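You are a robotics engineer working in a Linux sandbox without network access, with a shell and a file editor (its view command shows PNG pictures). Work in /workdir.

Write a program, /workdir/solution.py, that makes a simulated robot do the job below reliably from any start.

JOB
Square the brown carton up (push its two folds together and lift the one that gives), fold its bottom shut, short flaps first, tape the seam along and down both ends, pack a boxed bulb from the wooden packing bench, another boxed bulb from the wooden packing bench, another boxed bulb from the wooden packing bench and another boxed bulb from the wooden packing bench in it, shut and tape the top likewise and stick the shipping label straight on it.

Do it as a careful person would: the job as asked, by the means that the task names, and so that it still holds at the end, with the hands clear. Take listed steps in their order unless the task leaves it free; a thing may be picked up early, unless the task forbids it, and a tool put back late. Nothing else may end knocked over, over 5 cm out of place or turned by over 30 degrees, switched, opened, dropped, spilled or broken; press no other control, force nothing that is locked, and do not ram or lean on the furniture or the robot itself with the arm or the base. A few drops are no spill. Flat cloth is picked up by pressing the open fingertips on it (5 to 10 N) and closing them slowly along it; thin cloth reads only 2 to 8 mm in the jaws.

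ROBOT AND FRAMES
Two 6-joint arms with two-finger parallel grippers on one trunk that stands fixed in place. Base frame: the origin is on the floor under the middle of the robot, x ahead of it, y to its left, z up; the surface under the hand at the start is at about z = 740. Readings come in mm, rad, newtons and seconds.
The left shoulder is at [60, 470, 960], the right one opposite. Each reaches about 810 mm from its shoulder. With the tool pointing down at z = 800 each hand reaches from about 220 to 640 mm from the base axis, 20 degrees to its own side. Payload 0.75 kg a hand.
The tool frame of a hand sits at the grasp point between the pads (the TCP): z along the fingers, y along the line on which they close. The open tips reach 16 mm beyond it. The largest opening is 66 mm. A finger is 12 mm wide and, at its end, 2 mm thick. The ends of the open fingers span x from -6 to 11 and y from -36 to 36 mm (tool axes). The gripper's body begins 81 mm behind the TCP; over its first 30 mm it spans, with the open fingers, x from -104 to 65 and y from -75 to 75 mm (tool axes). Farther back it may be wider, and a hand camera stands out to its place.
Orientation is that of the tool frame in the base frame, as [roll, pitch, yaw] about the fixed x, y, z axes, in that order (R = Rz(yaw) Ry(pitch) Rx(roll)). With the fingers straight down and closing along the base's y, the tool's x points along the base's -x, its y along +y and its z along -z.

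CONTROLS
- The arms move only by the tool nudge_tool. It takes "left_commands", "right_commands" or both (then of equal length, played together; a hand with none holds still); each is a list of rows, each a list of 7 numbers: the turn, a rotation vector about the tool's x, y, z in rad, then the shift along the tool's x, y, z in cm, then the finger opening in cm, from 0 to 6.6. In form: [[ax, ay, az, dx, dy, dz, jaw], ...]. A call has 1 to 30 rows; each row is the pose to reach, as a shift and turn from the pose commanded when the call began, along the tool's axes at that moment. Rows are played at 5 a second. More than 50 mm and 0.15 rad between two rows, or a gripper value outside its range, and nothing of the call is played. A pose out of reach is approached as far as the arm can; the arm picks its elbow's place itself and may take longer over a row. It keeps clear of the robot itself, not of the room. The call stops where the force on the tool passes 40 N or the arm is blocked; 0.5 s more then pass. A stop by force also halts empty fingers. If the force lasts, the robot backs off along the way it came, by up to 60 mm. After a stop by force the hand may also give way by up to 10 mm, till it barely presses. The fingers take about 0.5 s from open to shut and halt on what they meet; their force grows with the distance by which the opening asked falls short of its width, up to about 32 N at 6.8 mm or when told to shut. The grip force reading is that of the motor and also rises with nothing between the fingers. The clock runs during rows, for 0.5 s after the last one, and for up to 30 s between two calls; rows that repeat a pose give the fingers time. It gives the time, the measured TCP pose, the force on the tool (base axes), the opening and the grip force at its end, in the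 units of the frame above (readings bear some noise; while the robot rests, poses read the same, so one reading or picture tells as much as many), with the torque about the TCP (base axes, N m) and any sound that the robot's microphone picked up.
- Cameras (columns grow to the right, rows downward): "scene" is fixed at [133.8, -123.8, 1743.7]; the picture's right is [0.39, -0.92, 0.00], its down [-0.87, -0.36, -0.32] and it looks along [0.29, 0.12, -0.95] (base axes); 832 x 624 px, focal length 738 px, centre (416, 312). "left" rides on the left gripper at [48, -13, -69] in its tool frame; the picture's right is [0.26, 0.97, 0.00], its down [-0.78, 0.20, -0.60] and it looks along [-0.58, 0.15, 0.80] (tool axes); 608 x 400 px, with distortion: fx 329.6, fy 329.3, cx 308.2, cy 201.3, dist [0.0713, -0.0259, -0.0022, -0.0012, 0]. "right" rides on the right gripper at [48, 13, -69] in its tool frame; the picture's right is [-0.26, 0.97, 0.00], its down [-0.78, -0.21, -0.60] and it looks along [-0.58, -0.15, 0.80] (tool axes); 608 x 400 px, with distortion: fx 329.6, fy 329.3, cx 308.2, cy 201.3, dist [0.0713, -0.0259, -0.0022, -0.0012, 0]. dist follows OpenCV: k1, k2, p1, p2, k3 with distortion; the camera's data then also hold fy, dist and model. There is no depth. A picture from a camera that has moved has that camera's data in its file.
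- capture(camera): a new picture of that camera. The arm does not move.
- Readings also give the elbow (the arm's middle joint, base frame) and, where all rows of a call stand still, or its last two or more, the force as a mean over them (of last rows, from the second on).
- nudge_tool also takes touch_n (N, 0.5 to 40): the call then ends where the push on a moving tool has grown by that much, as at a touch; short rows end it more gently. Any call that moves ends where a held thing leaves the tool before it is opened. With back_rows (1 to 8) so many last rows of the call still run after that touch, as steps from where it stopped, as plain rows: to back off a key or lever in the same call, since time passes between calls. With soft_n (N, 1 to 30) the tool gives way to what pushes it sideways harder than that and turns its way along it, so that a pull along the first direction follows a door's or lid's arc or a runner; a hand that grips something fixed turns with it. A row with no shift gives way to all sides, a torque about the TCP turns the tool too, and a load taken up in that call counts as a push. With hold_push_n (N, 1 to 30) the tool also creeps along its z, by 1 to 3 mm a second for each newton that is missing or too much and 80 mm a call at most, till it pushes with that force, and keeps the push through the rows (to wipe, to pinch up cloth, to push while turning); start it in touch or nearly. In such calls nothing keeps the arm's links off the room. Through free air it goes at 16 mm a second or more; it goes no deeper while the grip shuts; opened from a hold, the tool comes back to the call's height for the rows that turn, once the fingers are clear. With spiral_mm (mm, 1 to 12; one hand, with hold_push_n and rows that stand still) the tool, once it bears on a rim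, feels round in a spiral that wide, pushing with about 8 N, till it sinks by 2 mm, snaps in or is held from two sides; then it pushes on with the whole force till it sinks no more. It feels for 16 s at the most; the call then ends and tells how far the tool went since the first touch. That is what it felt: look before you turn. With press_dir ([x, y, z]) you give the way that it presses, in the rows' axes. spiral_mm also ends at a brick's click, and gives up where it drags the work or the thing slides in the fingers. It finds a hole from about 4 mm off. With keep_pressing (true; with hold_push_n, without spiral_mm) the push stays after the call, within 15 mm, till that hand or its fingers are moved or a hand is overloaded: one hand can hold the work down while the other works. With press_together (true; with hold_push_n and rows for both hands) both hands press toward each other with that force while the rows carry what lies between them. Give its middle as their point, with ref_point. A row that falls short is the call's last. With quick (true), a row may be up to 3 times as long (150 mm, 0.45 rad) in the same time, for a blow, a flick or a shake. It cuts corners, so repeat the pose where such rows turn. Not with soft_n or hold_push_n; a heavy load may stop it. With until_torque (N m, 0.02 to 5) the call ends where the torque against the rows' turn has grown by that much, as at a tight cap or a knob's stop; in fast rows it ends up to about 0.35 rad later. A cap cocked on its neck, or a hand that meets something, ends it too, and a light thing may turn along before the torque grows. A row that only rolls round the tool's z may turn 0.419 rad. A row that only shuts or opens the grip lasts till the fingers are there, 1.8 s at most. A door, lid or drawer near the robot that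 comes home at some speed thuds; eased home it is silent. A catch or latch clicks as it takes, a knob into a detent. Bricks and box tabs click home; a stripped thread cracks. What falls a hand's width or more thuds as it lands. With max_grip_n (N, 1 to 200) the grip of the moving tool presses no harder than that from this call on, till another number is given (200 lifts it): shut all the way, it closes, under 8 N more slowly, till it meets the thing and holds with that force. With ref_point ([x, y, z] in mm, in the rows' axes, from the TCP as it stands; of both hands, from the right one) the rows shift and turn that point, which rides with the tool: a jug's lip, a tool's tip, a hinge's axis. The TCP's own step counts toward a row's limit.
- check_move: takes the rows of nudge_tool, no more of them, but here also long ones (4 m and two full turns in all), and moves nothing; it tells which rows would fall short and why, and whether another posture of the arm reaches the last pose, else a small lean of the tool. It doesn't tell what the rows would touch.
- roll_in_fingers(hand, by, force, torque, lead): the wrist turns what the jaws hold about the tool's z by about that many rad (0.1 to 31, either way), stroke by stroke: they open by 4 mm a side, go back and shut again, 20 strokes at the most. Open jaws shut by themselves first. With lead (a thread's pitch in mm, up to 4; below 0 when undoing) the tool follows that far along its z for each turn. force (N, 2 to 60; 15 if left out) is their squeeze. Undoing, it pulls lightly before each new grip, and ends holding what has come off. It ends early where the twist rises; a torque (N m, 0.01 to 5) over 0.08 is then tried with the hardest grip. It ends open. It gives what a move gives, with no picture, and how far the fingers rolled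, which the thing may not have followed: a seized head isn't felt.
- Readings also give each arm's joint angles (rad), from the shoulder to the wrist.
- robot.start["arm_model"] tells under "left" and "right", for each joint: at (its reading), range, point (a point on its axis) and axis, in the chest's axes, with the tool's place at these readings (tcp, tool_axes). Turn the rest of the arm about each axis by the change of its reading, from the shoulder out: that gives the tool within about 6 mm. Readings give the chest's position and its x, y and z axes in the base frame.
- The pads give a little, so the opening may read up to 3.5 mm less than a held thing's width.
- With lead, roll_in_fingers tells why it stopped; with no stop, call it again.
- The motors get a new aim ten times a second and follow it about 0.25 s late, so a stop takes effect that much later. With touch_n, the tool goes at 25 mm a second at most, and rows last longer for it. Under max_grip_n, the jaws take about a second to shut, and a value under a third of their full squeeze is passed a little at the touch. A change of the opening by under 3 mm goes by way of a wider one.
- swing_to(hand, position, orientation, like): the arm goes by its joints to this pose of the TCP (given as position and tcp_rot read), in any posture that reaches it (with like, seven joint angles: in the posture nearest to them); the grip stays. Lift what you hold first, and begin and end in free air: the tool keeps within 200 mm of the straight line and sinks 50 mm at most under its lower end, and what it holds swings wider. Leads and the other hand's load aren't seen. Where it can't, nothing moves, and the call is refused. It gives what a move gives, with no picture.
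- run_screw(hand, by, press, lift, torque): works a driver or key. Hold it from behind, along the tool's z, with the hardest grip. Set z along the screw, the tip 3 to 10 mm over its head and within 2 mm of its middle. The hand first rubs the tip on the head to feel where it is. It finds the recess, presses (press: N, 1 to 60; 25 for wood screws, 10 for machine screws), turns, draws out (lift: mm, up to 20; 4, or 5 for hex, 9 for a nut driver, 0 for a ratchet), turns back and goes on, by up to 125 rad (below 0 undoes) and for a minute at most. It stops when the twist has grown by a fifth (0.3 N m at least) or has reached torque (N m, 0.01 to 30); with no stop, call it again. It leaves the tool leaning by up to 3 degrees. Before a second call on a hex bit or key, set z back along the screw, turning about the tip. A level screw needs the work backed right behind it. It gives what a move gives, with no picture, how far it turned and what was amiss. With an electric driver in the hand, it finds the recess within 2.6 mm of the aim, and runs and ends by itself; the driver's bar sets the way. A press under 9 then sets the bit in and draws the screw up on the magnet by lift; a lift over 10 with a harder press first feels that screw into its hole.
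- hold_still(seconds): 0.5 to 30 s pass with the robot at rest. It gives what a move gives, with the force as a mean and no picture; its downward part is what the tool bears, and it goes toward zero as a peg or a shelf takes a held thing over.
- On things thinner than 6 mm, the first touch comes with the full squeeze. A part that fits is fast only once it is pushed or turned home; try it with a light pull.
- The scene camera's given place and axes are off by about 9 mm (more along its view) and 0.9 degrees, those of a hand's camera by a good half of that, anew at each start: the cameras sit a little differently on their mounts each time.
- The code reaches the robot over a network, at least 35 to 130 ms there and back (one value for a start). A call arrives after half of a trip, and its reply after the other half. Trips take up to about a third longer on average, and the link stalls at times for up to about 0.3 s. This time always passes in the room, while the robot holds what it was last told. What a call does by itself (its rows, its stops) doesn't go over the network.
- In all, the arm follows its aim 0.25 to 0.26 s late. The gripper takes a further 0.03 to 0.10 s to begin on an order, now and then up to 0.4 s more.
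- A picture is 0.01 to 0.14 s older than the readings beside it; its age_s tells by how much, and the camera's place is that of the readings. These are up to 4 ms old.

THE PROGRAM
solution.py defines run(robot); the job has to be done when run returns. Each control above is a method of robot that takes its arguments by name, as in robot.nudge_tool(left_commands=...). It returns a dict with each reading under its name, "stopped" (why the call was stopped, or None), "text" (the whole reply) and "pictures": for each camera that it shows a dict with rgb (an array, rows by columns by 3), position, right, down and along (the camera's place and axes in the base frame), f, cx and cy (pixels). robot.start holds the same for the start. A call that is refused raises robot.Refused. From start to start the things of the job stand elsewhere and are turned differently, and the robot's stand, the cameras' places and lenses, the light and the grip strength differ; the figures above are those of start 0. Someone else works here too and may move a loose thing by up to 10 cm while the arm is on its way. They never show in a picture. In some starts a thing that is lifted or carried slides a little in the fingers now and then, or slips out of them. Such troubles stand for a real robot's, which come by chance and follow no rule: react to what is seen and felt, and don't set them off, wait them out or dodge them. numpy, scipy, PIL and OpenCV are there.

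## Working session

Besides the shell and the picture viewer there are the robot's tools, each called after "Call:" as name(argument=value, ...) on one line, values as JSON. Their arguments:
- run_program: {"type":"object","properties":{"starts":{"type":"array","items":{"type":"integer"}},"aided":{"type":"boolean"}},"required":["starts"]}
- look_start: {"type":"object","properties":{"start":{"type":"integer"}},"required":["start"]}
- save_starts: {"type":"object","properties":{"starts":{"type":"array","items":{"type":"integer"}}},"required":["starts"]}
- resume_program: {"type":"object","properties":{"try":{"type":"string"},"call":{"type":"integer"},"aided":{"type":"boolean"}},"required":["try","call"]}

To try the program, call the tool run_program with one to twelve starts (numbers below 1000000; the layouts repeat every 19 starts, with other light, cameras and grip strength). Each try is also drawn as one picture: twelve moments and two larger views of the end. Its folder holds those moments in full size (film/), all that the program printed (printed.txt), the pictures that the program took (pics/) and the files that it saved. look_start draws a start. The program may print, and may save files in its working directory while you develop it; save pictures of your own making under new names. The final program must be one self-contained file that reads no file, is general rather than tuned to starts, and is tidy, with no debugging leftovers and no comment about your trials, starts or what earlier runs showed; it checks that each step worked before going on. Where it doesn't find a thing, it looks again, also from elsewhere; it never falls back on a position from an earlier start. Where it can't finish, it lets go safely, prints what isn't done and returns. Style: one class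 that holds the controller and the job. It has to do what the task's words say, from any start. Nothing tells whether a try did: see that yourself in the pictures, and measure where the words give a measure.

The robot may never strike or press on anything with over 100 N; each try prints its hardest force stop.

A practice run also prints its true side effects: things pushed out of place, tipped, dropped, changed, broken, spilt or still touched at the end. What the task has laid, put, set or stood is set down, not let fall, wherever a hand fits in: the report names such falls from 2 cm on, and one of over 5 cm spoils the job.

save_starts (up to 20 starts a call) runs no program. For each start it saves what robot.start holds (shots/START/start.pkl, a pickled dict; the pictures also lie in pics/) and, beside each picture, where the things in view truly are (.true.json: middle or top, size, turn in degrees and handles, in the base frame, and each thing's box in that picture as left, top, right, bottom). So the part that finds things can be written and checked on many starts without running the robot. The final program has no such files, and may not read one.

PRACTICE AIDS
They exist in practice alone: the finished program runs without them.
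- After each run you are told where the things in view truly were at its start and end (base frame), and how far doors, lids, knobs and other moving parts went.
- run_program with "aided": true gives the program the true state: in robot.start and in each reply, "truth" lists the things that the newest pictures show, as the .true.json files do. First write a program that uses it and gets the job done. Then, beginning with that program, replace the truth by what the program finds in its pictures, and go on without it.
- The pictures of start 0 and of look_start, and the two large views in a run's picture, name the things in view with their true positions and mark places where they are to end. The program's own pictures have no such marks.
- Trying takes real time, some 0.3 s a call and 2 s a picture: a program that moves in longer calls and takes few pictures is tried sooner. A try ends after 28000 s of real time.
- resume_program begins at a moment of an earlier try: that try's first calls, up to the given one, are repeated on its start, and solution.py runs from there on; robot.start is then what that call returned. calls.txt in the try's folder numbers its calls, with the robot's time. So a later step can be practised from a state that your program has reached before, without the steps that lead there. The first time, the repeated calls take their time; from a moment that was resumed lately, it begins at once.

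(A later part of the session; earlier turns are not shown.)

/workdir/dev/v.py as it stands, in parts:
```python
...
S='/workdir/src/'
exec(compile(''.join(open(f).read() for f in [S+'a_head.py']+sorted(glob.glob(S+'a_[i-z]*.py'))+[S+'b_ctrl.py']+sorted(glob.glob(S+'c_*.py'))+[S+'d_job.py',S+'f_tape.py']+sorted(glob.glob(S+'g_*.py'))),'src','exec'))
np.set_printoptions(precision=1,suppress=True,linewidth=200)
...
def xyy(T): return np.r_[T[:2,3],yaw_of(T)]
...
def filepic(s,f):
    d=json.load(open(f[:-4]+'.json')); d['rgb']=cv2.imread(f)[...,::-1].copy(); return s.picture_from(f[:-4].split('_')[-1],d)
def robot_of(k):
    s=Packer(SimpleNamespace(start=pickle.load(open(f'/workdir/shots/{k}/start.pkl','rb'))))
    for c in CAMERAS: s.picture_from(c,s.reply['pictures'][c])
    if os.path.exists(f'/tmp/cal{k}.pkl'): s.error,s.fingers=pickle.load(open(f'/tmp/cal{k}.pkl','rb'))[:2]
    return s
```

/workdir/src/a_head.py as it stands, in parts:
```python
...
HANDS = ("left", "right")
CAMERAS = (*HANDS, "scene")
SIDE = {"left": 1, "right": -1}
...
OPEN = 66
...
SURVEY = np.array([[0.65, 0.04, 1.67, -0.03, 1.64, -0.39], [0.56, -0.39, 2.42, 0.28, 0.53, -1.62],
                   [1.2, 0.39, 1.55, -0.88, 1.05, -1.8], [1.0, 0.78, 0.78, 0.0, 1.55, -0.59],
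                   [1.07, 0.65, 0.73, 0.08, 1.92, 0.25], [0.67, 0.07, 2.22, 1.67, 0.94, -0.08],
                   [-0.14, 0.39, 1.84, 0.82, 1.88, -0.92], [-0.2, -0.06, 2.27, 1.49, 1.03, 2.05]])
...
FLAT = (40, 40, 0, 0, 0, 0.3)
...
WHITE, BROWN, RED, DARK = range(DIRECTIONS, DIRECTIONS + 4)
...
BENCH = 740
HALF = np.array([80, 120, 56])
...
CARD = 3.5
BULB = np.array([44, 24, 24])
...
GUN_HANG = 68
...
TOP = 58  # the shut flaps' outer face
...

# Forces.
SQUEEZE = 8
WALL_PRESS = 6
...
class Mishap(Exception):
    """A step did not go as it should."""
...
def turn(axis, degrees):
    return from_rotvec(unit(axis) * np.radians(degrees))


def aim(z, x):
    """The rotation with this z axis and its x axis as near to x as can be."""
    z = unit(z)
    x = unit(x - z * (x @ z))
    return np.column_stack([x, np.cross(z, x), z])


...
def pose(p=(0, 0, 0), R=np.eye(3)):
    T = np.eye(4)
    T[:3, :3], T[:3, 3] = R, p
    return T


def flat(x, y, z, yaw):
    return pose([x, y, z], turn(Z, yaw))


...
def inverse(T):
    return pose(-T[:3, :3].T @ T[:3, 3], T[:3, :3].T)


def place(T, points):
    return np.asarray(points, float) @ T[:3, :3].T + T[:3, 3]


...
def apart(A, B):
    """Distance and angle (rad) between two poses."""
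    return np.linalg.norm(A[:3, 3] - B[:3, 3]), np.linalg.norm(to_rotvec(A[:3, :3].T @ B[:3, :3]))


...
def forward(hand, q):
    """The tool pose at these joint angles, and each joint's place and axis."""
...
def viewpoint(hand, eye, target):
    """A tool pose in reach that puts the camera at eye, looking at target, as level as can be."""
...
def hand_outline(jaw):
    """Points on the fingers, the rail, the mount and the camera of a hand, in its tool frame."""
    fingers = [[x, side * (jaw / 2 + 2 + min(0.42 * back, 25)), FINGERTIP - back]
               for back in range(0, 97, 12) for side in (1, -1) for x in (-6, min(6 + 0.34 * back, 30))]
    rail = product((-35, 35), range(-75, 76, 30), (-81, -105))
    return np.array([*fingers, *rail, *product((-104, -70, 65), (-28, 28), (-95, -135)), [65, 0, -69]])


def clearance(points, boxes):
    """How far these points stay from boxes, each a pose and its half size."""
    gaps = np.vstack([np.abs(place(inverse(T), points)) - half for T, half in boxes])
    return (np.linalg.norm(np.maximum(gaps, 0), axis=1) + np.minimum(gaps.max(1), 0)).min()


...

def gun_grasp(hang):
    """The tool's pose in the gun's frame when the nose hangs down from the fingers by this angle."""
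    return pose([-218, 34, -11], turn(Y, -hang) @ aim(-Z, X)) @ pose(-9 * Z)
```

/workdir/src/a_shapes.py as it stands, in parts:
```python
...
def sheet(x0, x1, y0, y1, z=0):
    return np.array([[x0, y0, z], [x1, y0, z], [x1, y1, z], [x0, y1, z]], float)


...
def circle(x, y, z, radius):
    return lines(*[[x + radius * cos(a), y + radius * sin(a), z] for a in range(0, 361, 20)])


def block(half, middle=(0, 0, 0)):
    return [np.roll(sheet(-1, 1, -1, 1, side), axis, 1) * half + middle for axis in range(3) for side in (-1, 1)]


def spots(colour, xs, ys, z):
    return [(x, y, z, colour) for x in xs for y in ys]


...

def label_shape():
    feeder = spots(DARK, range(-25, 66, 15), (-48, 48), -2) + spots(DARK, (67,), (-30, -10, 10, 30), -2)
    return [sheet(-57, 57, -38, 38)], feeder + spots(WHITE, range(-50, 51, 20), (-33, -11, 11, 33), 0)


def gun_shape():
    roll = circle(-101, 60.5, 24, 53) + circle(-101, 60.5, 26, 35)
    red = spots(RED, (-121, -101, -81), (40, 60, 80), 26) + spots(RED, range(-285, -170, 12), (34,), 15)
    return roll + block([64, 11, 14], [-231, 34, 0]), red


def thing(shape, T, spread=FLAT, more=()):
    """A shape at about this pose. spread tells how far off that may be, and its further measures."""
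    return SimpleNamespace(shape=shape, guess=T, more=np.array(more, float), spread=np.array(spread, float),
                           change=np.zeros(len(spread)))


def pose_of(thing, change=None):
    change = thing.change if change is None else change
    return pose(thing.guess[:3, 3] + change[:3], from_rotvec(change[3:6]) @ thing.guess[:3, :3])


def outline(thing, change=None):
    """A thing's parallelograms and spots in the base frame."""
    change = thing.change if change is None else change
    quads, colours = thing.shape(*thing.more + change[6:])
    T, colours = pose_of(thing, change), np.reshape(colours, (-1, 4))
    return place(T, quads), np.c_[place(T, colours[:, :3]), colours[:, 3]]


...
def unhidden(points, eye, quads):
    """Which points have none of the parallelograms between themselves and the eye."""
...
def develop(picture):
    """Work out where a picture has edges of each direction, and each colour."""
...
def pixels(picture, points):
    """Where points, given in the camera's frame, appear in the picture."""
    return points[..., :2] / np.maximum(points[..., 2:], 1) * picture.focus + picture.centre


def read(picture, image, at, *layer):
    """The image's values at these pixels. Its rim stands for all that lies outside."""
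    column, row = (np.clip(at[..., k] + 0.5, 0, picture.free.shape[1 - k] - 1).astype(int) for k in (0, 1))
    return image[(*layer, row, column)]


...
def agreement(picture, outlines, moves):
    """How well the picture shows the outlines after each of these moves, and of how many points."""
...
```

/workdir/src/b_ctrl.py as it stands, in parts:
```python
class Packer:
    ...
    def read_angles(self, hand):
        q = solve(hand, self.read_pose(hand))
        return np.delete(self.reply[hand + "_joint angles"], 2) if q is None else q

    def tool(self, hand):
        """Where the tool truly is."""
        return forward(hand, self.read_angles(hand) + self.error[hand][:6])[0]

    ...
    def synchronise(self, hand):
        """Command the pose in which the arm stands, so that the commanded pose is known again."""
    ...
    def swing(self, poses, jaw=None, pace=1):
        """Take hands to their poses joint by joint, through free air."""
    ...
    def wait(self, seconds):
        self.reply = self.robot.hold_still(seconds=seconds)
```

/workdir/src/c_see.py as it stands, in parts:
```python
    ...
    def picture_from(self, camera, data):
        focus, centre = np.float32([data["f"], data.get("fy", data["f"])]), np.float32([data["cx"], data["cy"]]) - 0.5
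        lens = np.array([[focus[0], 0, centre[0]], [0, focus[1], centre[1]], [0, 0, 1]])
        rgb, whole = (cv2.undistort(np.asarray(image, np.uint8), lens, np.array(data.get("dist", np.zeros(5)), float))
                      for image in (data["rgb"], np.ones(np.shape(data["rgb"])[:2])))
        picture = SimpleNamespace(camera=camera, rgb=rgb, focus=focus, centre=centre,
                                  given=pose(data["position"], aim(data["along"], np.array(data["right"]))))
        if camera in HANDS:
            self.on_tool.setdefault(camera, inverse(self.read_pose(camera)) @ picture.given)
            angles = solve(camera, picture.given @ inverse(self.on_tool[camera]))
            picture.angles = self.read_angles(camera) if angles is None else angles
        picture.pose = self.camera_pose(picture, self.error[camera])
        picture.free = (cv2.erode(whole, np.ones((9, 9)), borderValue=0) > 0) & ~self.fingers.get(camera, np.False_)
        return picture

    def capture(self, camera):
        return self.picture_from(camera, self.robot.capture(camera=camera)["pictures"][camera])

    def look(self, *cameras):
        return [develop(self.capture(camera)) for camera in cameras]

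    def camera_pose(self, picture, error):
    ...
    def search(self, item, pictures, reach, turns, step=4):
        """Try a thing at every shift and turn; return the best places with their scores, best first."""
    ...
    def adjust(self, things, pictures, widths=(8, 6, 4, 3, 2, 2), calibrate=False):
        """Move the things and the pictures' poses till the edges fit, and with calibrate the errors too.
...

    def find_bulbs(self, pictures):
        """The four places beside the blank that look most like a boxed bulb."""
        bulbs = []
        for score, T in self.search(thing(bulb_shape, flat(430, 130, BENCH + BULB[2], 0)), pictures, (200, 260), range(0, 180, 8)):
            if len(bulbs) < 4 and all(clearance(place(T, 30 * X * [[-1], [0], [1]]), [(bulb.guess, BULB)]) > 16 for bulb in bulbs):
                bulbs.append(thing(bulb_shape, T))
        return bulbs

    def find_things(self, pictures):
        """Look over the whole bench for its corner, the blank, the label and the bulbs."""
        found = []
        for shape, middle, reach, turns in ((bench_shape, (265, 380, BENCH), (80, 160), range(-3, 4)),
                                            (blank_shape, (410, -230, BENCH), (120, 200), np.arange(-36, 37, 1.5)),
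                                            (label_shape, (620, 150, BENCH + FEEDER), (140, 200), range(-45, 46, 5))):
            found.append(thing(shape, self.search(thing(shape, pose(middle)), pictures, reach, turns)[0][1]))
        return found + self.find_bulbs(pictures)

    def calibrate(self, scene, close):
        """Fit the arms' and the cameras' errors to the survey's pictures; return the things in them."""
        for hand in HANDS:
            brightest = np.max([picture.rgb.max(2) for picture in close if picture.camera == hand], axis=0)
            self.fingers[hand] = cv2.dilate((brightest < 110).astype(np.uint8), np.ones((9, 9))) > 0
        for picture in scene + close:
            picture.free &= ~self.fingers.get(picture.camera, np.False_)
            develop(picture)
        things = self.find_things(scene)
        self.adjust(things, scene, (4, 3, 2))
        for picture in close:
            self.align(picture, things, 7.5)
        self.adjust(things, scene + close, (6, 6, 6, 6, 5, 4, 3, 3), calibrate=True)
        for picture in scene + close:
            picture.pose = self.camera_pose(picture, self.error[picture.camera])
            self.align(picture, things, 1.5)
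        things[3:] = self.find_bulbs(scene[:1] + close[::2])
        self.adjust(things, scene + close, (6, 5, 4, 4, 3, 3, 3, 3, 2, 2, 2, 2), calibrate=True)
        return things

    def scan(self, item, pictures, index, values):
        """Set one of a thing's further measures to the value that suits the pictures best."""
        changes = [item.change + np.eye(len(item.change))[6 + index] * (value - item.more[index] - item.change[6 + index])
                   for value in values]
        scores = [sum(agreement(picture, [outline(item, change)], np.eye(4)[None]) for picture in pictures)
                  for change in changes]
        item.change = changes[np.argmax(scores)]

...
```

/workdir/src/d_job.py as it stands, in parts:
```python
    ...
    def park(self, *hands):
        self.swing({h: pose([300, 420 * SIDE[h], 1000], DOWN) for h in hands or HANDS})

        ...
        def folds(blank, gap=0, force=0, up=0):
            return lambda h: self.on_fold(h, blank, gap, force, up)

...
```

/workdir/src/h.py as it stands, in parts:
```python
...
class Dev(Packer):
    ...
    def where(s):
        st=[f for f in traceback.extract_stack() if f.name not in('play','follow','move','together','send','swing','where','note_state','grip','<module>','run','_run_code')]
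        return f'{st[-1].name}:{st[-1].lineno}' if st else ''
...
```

View /tmp/m.png

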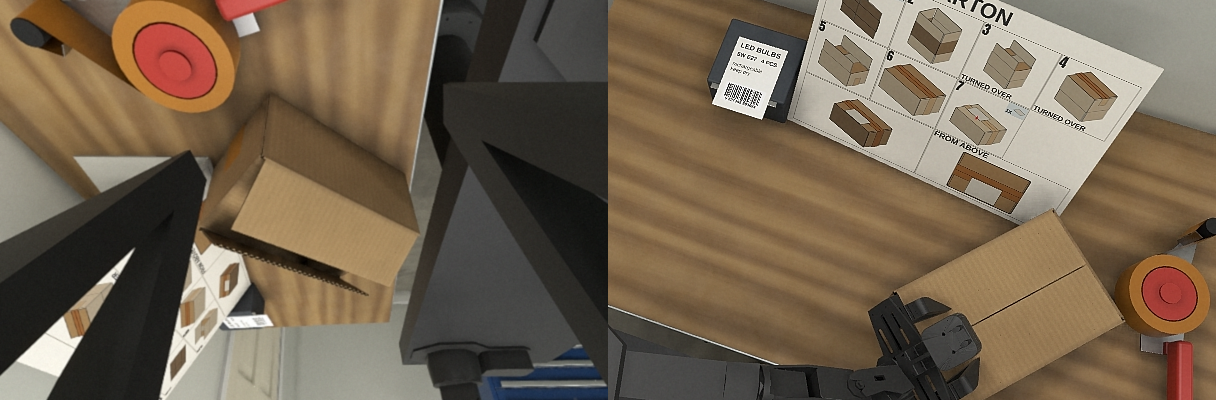

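```bash
cd /workdir; cp -r src src_ctx8; python3 - <<'E'
import cv2,numpy as np
d='runs/070_start10/pics/'
a=[cv2.imread(d+f) for f in ('479_left.png','480_right.png')]; b=cv2.imread(d+'478_scene.png')[212:612,224:832]
import glob; g=sorted(glob.glob(d+'52[3-9]*png')); c=[cv2.imread(f)[-400:,-608:] for f in g]
cv2.imwrite('/tmp/m.png',cv2.resize(np.vstack([np.hstack(a+[b]),np.hstack(c[1:3]+c[:1])]),None,fx=.8,fy=.8,interpolation=cv2.INTER_AREA)); print(g)
E
cat /tmp/v2.py | head -20
```

```text
['runs/070_start10/pics/523_scene.png', 'runs/070_start10/pics/524_left.png', 'runs/070_start10/pics/525_right.png']
exec(open('/workdir/dev/v.py').read())
for k in [int(a) for a in sys.argv[1:]] or (1,6,9,11,14,16,17):
    s,first,P,rec=load(k); t0=time.time(); B,U,Lb=truth(k)
    scene=[p for p in first+P if p.camera=='scene'][:3]; close=[p for p in P if p.camera!='scene'][:16]
    th=s.calibrate(scene,close); w=np.array([1e4,1e4,180])
    print(k,round(time.time()-t0),'s bench',xyy(pose_of(th[0])),'blank',xyy(pose_of(th[1]))-xyy(B),'label',xyy(pose_of(th[2]))-xyy(Lb),'bulbs',*[wrap(xyy(pose_of(b))-xyy(min(U,key=lambda u:apart(u,pose_of(b))[0])),w) for b in th[3:]],'fit',np.array([t.fit*100 for t in th]).round())
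    print('   ',*[(s.error[c]*([1e3]*6+[1]*3+[1e3]*3)).round().astype(int) for c in CAMERAS])
    G=np.array([gap_between(p.pose,s.camera_pose(p,s.error[p.camera])) for p in close]); print('    gaps mrad',(np.linalg.norm(G[:,3:],axis=1)*1e3).round().astype(int),'mm',np.linalg.norm(G[:,:3],axis=1).max().round(1))
    pickle.dump((s.error,s.fingers,[(t.shape.__name__,pose_of(t)) for t in th],[p.pose for p in scene+close]),open(f'/tmp/cal{k}.pkl','wb'))
mont([draw(p,th,.66) for p in close[:16:2]+close[1:2]],3)
```

View /tmp/m.png

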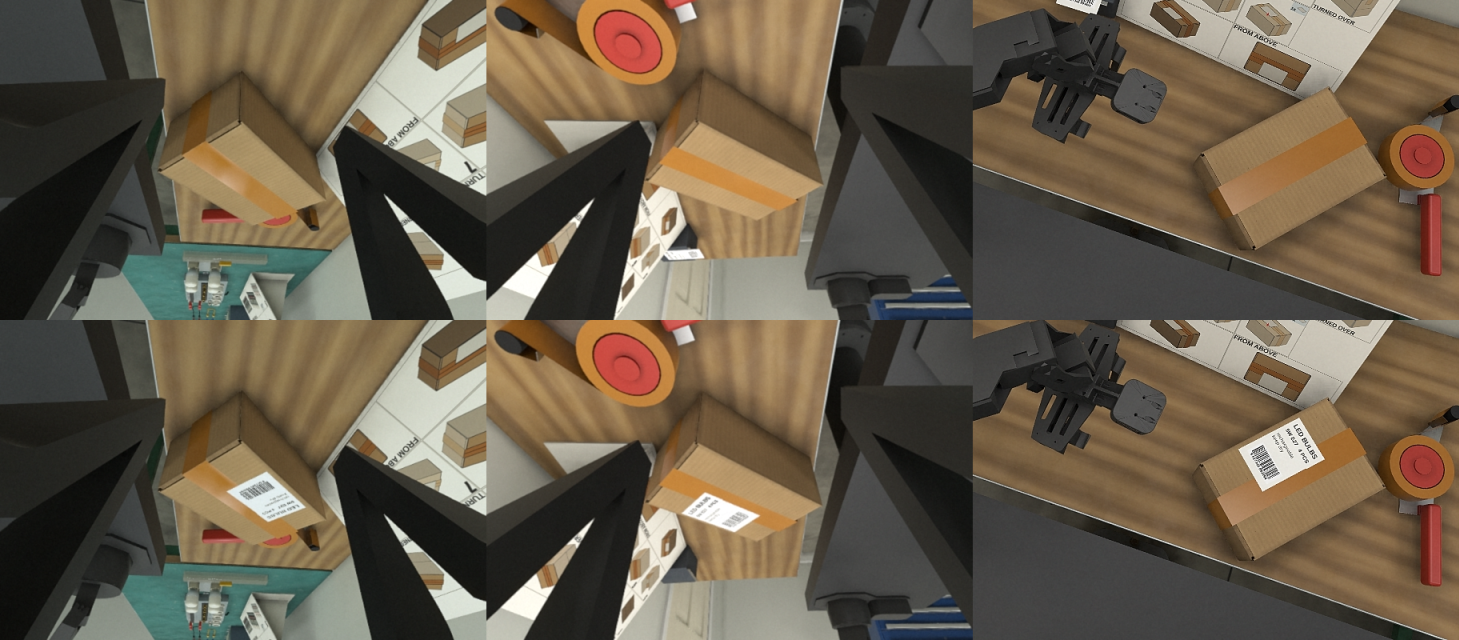

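```bash
cd /workdir/src; python3 - <<'E'
import re
def sub(f,a,b,n=1):
    s=open(f).read(); assert a in s,(f,a); open(f,'w').write(s.replace(a,b) if n==0 else s.replace(a,b,n))
# ---- head
sub('a_head.py','''def gun_grasp(hang):
    """The tool's pose in the gun's frame when the nose hangs down from the fingers by this angle."""
    return pose([-218, 34, -11], turn(Y, -hang) @ aim(-Z, X)) @ pose(-9 * Z)
''','''def gun_grasp(hang, along=0, below=0):
    """The tool's pose in the gun's frame when the nose hangs down from the fingers by this angle.

    along and below tell how far the fingers have crept over the handle.
    """
    return pose([-218 + along, 34, -11 - below], turn(Y, -hang) @ aim(-Z, X)) @ pose(-9 * Z)
''')
sub('a_head.py','''# Forces.
''','''TRIES = 4

# Forces.
''')
# ---- shapes
sub('a_shapes.py','''    roll = circle(-101, 60.5, 24, 53) + circle(-101, 60.5, 26, 35)
    red = spots(RED, (-121, -101, -81), (40, 60, 80), 26) + spots(RED, range(-285, -170, 12), (34,), 15)
    return roll + block([64, 11, 14], [-231, 34, 0]), red
''','''    roll = circle(-104.5, 60.7, 24.3, 54.3) + circle(-104.5, 60.7, 25, 38.3)
    red = spots(RED, (-124, -104, -84), (40, 60, 80), 26) + spots(RED, range(-285, -170, 12), (34,), 15)
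    return roll + block([64.5, 9.7, 14.4], [-228.5, 34, 0]), red


def held_gun_shape(*grasp):
    """The gun in the tool's frame."""
    T = inverse(gun_grasp(*grasp))
    quads, red = map(np.array, gun_shape())
    return place(T, quads), np.c_[place(T, red[:, :3]), red[:, 3]]
''')
sub('a_shapes.py','''def label_shape():
    feeder = spots(DARK, range(-25, 66, 15), (-48, 48), -2) + spots(DARK, (67,), (-30, -10, 10, 30), -2)
    return [sheet(-57, 57, -38, 38)], feeder + spots(WHITE, range(-50, 51, 20), (-33, -11, 11, 33), 0)
''','''def label_shape(ground=DARK):
    around = spots(ground, range(-25, 66, 15), (-48, 48), -2) + spots(ground, (67,), (-30, -10, 10, 30), -2)
    return [sheet(-57, 57, -38, 38)], around + spots(WHITE, range(-50, 51, 20), (-33, -11, 11, 33), 0)
''')
# ---- see
sub('c_see.py','''        picture.free = (cv2.erode(whole, np.ones((9, 9)), borderValue=0) > 0) & ~self.fingers.get(camera, np.False_)
        return picture
''','''        if camera == "scene":
            for part in self.arm_parts():
                cv2.fillConvexPoly(whole, cv2.convexHull(np.int32(pixels(picture, place(inverse(picture.pose), part)))), 0)
        picture.free = (cv2.erode(whole, np.ones((9, 9)), borderValue=0) > 0) & ~self.fingers.get(camera, np.False_)
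        return picture

    def arm_parts(self):
        """Points around each link and hand."""
        cube = 32 * np.array(list(product((-1, 1), repeat=3)))
        for hand in HANDS:
            T, joints, _ = forward(hand, self.read_angles(hand) + self.error[hand][:6])
            yield from (np.r_[a + cube, b + cube] for a, b in zip(joints[1:], joints[2:]))
            yield place(T, hand_outline(OPEN))
''')
sub('c_see.py','''    def look(self, *cameras):
        return [''','''    def look(self, *cameras):
        self.wait(0.5)
        return [''')
s=open('c_see.py').read()
s=s[:s.index('    def find_bulbs(')]+'''    def find_bulbs(self, pictures, count):
        """The places on the bench that look most like a boxed bulb."""
        bulbs = []
        anywhere = thing(bulb_shape, flat(430, 150, BENCH + BULB[2], 0))
        for score, T in self.search(anywhere, pictures, (200, 300), range(0, 180, 8)):
            ends = place(T, [-30 * X, 0 * X, 30 * X])
            if len(bulbs) < count and all(clearance(ends, [(bulb.guess, BULB)]) > 16 for bulb in bulbs):
                bulbs.append(thing(bulb_shape, T))
        return bulbs

'''+s[s.index('    def find_things('):s.index('    def scan(')].replace('self.find_bulbs(pictures)','self.find_bulbs(pictures, 4)').replace('close[::2])','close[::2], 4)')+'''    def survey(self):
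        """Calibrate the arms and the cameras on the things on the bench, and note where those lie."""
        scene, close = [self.capture("scene")], []
        self.park()
        scene.append(self.capture("scene"))
        for hand in HANDS:
            for q in SURVEY:
                self.swing({hand: forward(hand, q)[0]}, OPEN)
                self.wait(0.5)
                close.append(self.capture(hand))
            scene += [self.capture("scene")] * (hand == "right")
            self.park(hand)
        things = self.calibrate(scene, close)
        for hand in HANDS:
            self.synchronise(hand)
        if things[1].fit < 0.75 or things[2].fit < 0.6:
            self.error, self.fingers = {c: np.zeros(12) for c in CAMERAS}, {}
            raise Mishap("the pictures do not agree")
        corner, self.blank, self.label, *bulbs = map(pose_of, things)
        self.near_edge, self.left_end = corner[:2, 3]
        self.bulbs = dict(enumerate(sorted(bulbs, key=lambda T: -T[1, 3])))

    def scan(self, item, pictures, index, values):
        """Set one of a thing's further measures to the value that suits the pictures best."""
        changes = np.tile(item.change, (len(values), 1))
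        changes[:, 6 + index] = values - item.more[index]
        scores = [sum(agreement(picture, [outline(item, change)], np.eye(4)[None])[0] for picture in pictures)
                  for change in changes]
        item.change = changes[np.argmax(scores - 0.08 * np.abs(changes[:, 6 + index]))]

    def likeliest(self, item, pictures):
        """A thing's place near where it is expected, or farther off if it shows much better there."""
        near = self.search(item, pictures, (20, 20), range(-6, 7, 2))[0]
        far = self.search(item, pictures, (120, 120), range(-39, 40, 3))[0]
        return far[1] if far[0] > 1.2 * near[0] + 6 else near[1]

    def locate(self, item, pictures):
        """Fit a thing to pictures from some way off."""
        item.guess = self.likeliest(item, pictures)
        for index in np.flatnonzero(item.spread[6:] > 10):
            self.scan(item, pictures, index, np.arange(max(item.more[index] - 60, -45), 91, 3))
        self.adjust([item], pictures, (5, 4, 3, 3, 2, 2))
        return item

    def confirm(self, item, hand):
        """Just before a hand takes hold, fit a thing once more from close by; return its pose."""
        self.adjust([item], self.look(hand), (12, 10, 8, 6, 4, 3, 3, 2))
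        if item.fit < 0.6:
            raise Mishap("it is not where it was")
        return pose_of(item)

    def unmoved(self, item):
        """Make sure that a large thing has not been moved while the hands were on their way."""
        if apart(self.likeliest(item, self.look("scene")), item.guess)[0] > 14:
            raise Mishap("it is not where it was")

    def watch(self, target, hands=HANDS, attempt=0):
        """Draw the hands back to either side, their cameras on the target; elsewhere for later attempts."""
        eyes = {h: np.r_[target[:2] + [-50 - 25 * attempt, (370 - 45 * attempt) * SIDE[h]], 1100 + 20 * attempt] for h in hands}
        self.swing({h: viewpoint(h, np.clip(eye, [200, -620, 0], [430, 620, 2000]), target) for h, eye in eyes.items()}, OPEN)
        return self.look(*hands, "scene")

    def find(self, items, hands=HANDS, enough=0.55):
        """Look for a thing that is in one of several states, the likeliest first."""
        for attempt in range(3):
            pictures = self.watch(items[0].guess[:3, 3], hands, attempt)
            fitted = [self.locate(thing(item.shape, item.guess, item.spread, item.more), pictures) for item in items]
            best = max(fitted, key=lambda item: item.fit + 0.03 * (item is fitted[0]))
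            if best.fit > enough:
                self.pictures = pictures
                return best
        raise Mishap("it is not to be seen")

    def carton_thing(self):
        """The carton as it should be now. Only a standing carton's upper flaps are in doubt."""
        if self.folds is None:
            return thing(blank_shape, self.blank)
        standing = self.carton[2, 2] > 0.5
        flaps = [25 * (standing and angle < 90) for angle in self.folds[2:]]
        return thing(carton_shape, self.carton, (*FLAT, 4 * (max(self.folds[1:]) < 20), 0, *flaps), self.folds)

    def find_carton(self, *earlier, hands=HANDS):
        """Find the carton as it should be now, or else in one of its earlier states."""
        found = self.find([self.carton_thing(), *earlier], hands)
        if found.shape is blank_shape:
            self.blank, self.folds = pose_of(found), None
        else:
            self.carton, self.folds = pose_of(found), found.more + found.change[6:]
            self.folds[2:] = np.where(found.spread[8:] > 0, np.minimum(self.folds[2:], 89), self.folds[2:])

    def look_for_bulbs(self):
        """Find anew all the bulbs that are not packed yet."""
        pictures = self.watch(np.array([400, 150, BENCH]), ["left"]) + self.watch(np.array([400, 280, BENCH]), ["left"], 2)[:1]
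        found = self.find_bulbs(pictures, len(self.bulbs))
        self.adjust(found, pictures)
        for index in sorted(self.bulbs, key=lambda k: min(apart(self.bulbs[k], bulb.guess)[0] for bulb in found)):
            nearest = np.argmin([apart(self.bulbs[index], bulb.guess)[0] for bulb in found])
            self.bulbs[index] = pose_of(found.pop(nearest))

    def find_gun(self):
        pictures = []
        for eye in ((320, -500, 1100), (410, -600, 1080), (250, -620, 1050)):
            self.swing({"right": viewpoint("right", np.array(eye), np.array([450, -530, BENCH]))}, OPEN)
            pictures += self.look("right")
            gun = thing(gun_shape, flat(640, -560, BENCH + 29, 0))
            gun.guess = self.search(gun, pictures, (200, 200), range(-51, 52, 3))[0][1]
            self.adjust([gun], pictures)
            if gun.fit > 0.65 and gun.count > 60:
                return pose_of(gun)
        raise Mishap("the tape gun is not to be seen")

    def measure_gun(self):
        """See how the gun sits in the fingers."""
        pictures = self.look("right")
        gun = thing(held_gun_shape, self.tool("right"), (0, 0.5, 0, 0, 0, 0, 20, 8, 2), (GUN_HANG, -8, 0))
        self.scan(gun, pictures, 0, np.arange(20, 111, 1.0))
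        self.adjust([gun], pictures, (16, 12, 10, 8, 6, 4, 3, 3, 2))
        self.held = gun_grasp(*gun.more + gun.change[6:])
        return gun.fit

    def tape_shows(self):
        """Whether the newest pictures show tape along the seam and down both ends."""
        end = HALF[1] + CARD
        quads = outline(self.carton_thing())[0]
        for y, z in ((-end, TOP - 25), (-90, TOP + 1), (0, TOP + 1), (90, TOP + 1), (end, TOP - 25)):
            points = place(self.carton, [[x, y, z] for x in (-8, 8, -50, 50)])
            tints = []
            for picture in self.pictures:
                at = pixels(picture, place(inverse(picture.pose), points))
                if (read(picture, picture.free, at) & unhidden(points, picture.pose[:3, 3], quads)).all():
                    red, _, blue = read(picture, picture.tone, at).T
                    tints.append(min((blue / red)[:2]) / max((blue / red)[2:]))
            if tints and min(tints) > 0.85:
                return False
        return True
'''
open('c_see.py','w').write(s)
E
python3 - <<'E'
exec(open('/workdir/dev/v.py').read())
s=robot_of(10); s.carton=flat(360,-211,798,46); s.folds=np.array([0,90,90,90,90,90.])
for d,n in (('070',479),('070',524)):
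    d=f'/workdir/runs/{d}_start10/pics/'; P=[develop(filepic(s,d+f)) for f in (f'{n:03d}_left.png',f'{n+1:03d}_right.png',f'{n-1:03d}_scene.png')]
    t0=time.time(); c=s.locate(s.carton_thing(),P); s.carton=pose_of(c); print(xyy(s.carton),c.fit,time.time()-t0); s.pictures=P
    end=123.5; quads=outline(c)[0]
    for y, z in ((-end, TOP - 25), (-90, TOP + 1), (0, TOP + 1), (90, TOP + 1), (end, TOP - 25),(end,0),(-end,0)):
        points = place(s.carton, [[x, y, z] for x in (-8, 8, -50, 50)]); o=[]
        for p in P:
            at=pixels(p,place(inverse(p.pose),points))
            if (read(p,p.free,at)&unhidden(points,p.pose[:3,3],quads)).all(): r,_,b=read(p,p.tone,at).T; o.append((p.camera[0],(100*b/r).round()))
        print(y,z,*o)
    print(s.tape_shows())
E
```

```text
[ 358.7 -209.6   46. ] 0.7003654080389768 1.2341656684875488
-123.5 33 ('r', array([46., 53., 50., 52.], dtype=float32))
-90 59 ('l', array([38., 37., 60., 61.], dtype=float32)) ('r', array([31., 31., 58., 58.], dtype=float32)) ('s', array([30., 30., 56., 56.], dtype=float32))
0 59 ('l', array([45., 33., 60., 60.], dtype=float32)) ('r', array([34., 33., 58., 58.], dtype=float32))
90 59 ('l', array([44., 32., 60., 59.], dtype=float32)) ('r', array([34., 34., 58., 58.], dtype=float32))
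123.5 33 ('l', array([28., 27., 56., 55.], dtype=float32))
123.5 0 ('l', array([23., 22., 53., 54.], dtype=float32))
-123.5 0 ('r', array([29., 40., 50., 52.], dtype=float32))
False
[ 357.8 -208.5   46. ] 0.7317961165048543 1.1987459659576416
-123.5 33 ('r', array([47., 53., 50., 52.], dtype=float32))
-90 59 ('l', array([38., 37., 60., 60.], dtype=float32)) ('r', array([31., 31., 58., 58.], dtype=float32)) ('s', array([30., 29., 57., 56.], dtype=float32))
0 59 ('l', array([ 46., 105.,  60., 104.], dtype=float32)) ('r', array([ 35., 100.,  58., 100.], dtype=float32))
90 59 ('l', array([45., 33., 60., 60.], dtype=float32)) ('r', array([34., 34., 58., 58.], dtype=float32))
123.5 33 ('l', array([28., 27., 56., 54.], dtype=float32))
123.5 0 ('l', array([23., 21., 54., 52.], dtype=float32))
-123.5 0 ('r', array([28., 42., 49., 52.], dtype=float32))
False
```

```bash
cd /workdir; python3 - <<'E'
import cv2,numpy as np
a=cv2.imread('runs/070_start10/pics/480_right.png')[70:290,160:440]; b=cv2.imread('runs/070_start10/pics/478_scene.png')[290:510,552:832]
cv2.imwrite('/tmp/m.png',np.hstack([cv2.resize(cv2.convertScaleAbs(x,alpha=1.4),None,fx=2.7,fy=2.7,interpolation=cv2.INTER_CUBIC) for x in (a,b)]))
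E
grep -v "^   T:" runs/070_start10/printed.txt | tail -5 | cut -c1-300
```

```text
(no output)
```

View /tmp/m.png

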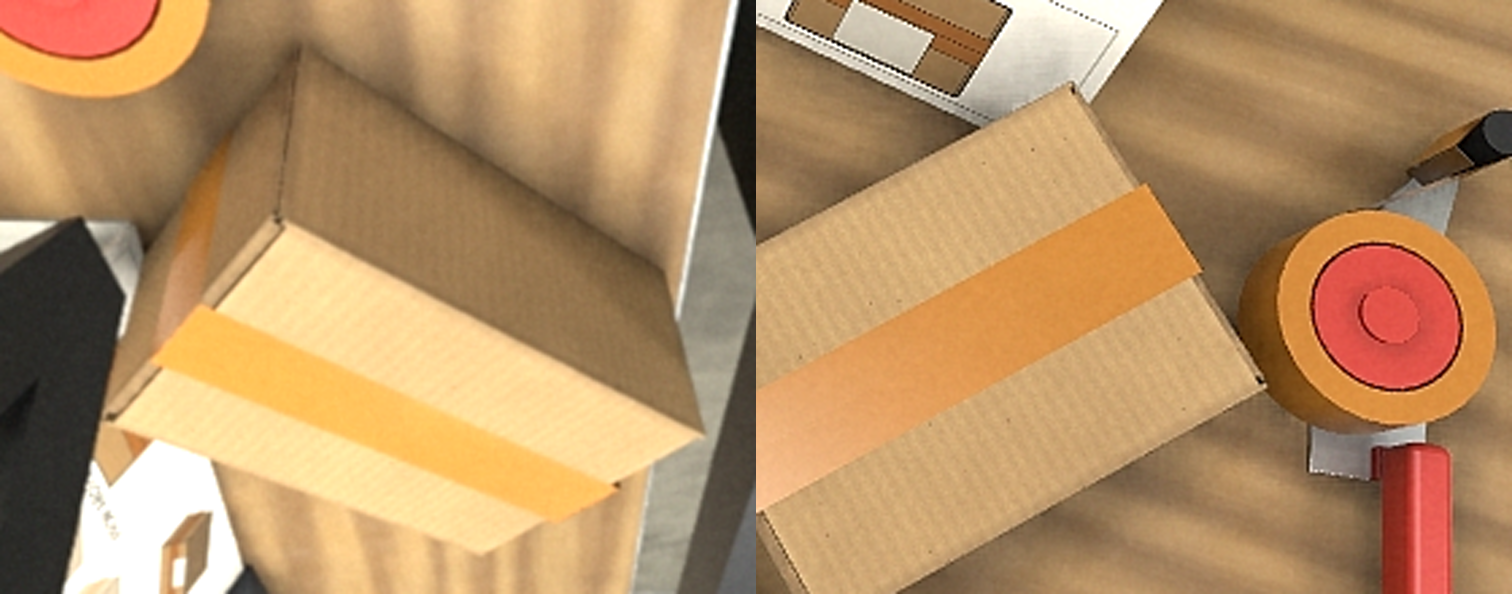

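```bash
cd /workdir/src; python3 - <<'E'
exec(open('/workdir/dev/v.py').read())
s=robot_of(10)
for d,n,T,F in (('070',479,flat(360,-211,798,46),(0,90,90,90,90,90.)),('067',241,flat(362,-216,876,45.9),(0,0,90,90,90,90.)),('066',163,flat(363,-214,876,46),(0,0,51,51,70,70.))):
    s.carton=T; s.folds=np.array(F)
    d=f'/workdir/runs/{d}_start10/pics/'; P=[develop(filepic(s,d+f)) for f in (f'{n:03d}_left.png',f'{n+1:03d}_right.png',f'{n-1:03d}_scene.png')]
    t0=time.time(); c=s.locate(s.carton_thing(),P); s.carton=pose_of(c); print(xyy(s.carton),c.fit,c.more+c.change[6:],time.time()-t0); s.pictures=P
    end=123.5; quads=outline(c)[0]
    for y, z in ((-end, TOP - 25),(-end,TOP-40), (-90, TOP + 1),  (90, TOP + 1), (end, TOP - 25)):
        points = place(s.carton, [[x, y, z] for x in (-8, 8, -50, 50)]); o=[]
        for p in P:
            at=pixels(p,place(inverse(p.pose),points))
            if (read(p,p.free,at)&unhidden(points,p.pose[:3,3],quads)).all(): r,g,b=read(p,p.tone,at).T; o.append(p.camera[0]+str((100*g/r).round()))
        print(y,z,*o)
E
```

```text
[ 358.7 -209.6   46. ] 0.7003654080389768 [ 0. 90. 90. 90. 90. 90.] 1.22721529006958
-123.5 33 r[71. 74. 77. 77.]
-123.5 18 r[68. 73. 76. 77.]
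-90 59 l[73. 72. 86. 86.] r[68. 68. 82. 82.] s[66. 66. 81. 81.]
90 59 l[75. 70. 86. 86.] r[69. 69. 83. 82.]
123.5 33 l[68. 67. 83. 82.]
[ 358.  -213.6   46. ] 0.6974874371859296 [ 0.  0. 90. 90. 90. 90.] 1.4596779346466064
-123.5 33
-123.5 18
-90 59 l[75. 74. 86. 86.] r[69. 69. 82. 82.] s[66. 67. 82. 82.]
90 59 l[73. 73. 86. 86.] r[70. 70. 83. 82.]
123.5 33 l[64. 64. 84. 82.]
[ 359.2 -212.8   46.2] 0.7948951686417502 [ 0.   0.  48.5 48.7 67.5 86. ] 2.157787561416626
-123.5 33
-123.5 18
-90 59
90 59
123.5 33 l[84. 84. 83. 82.]
```

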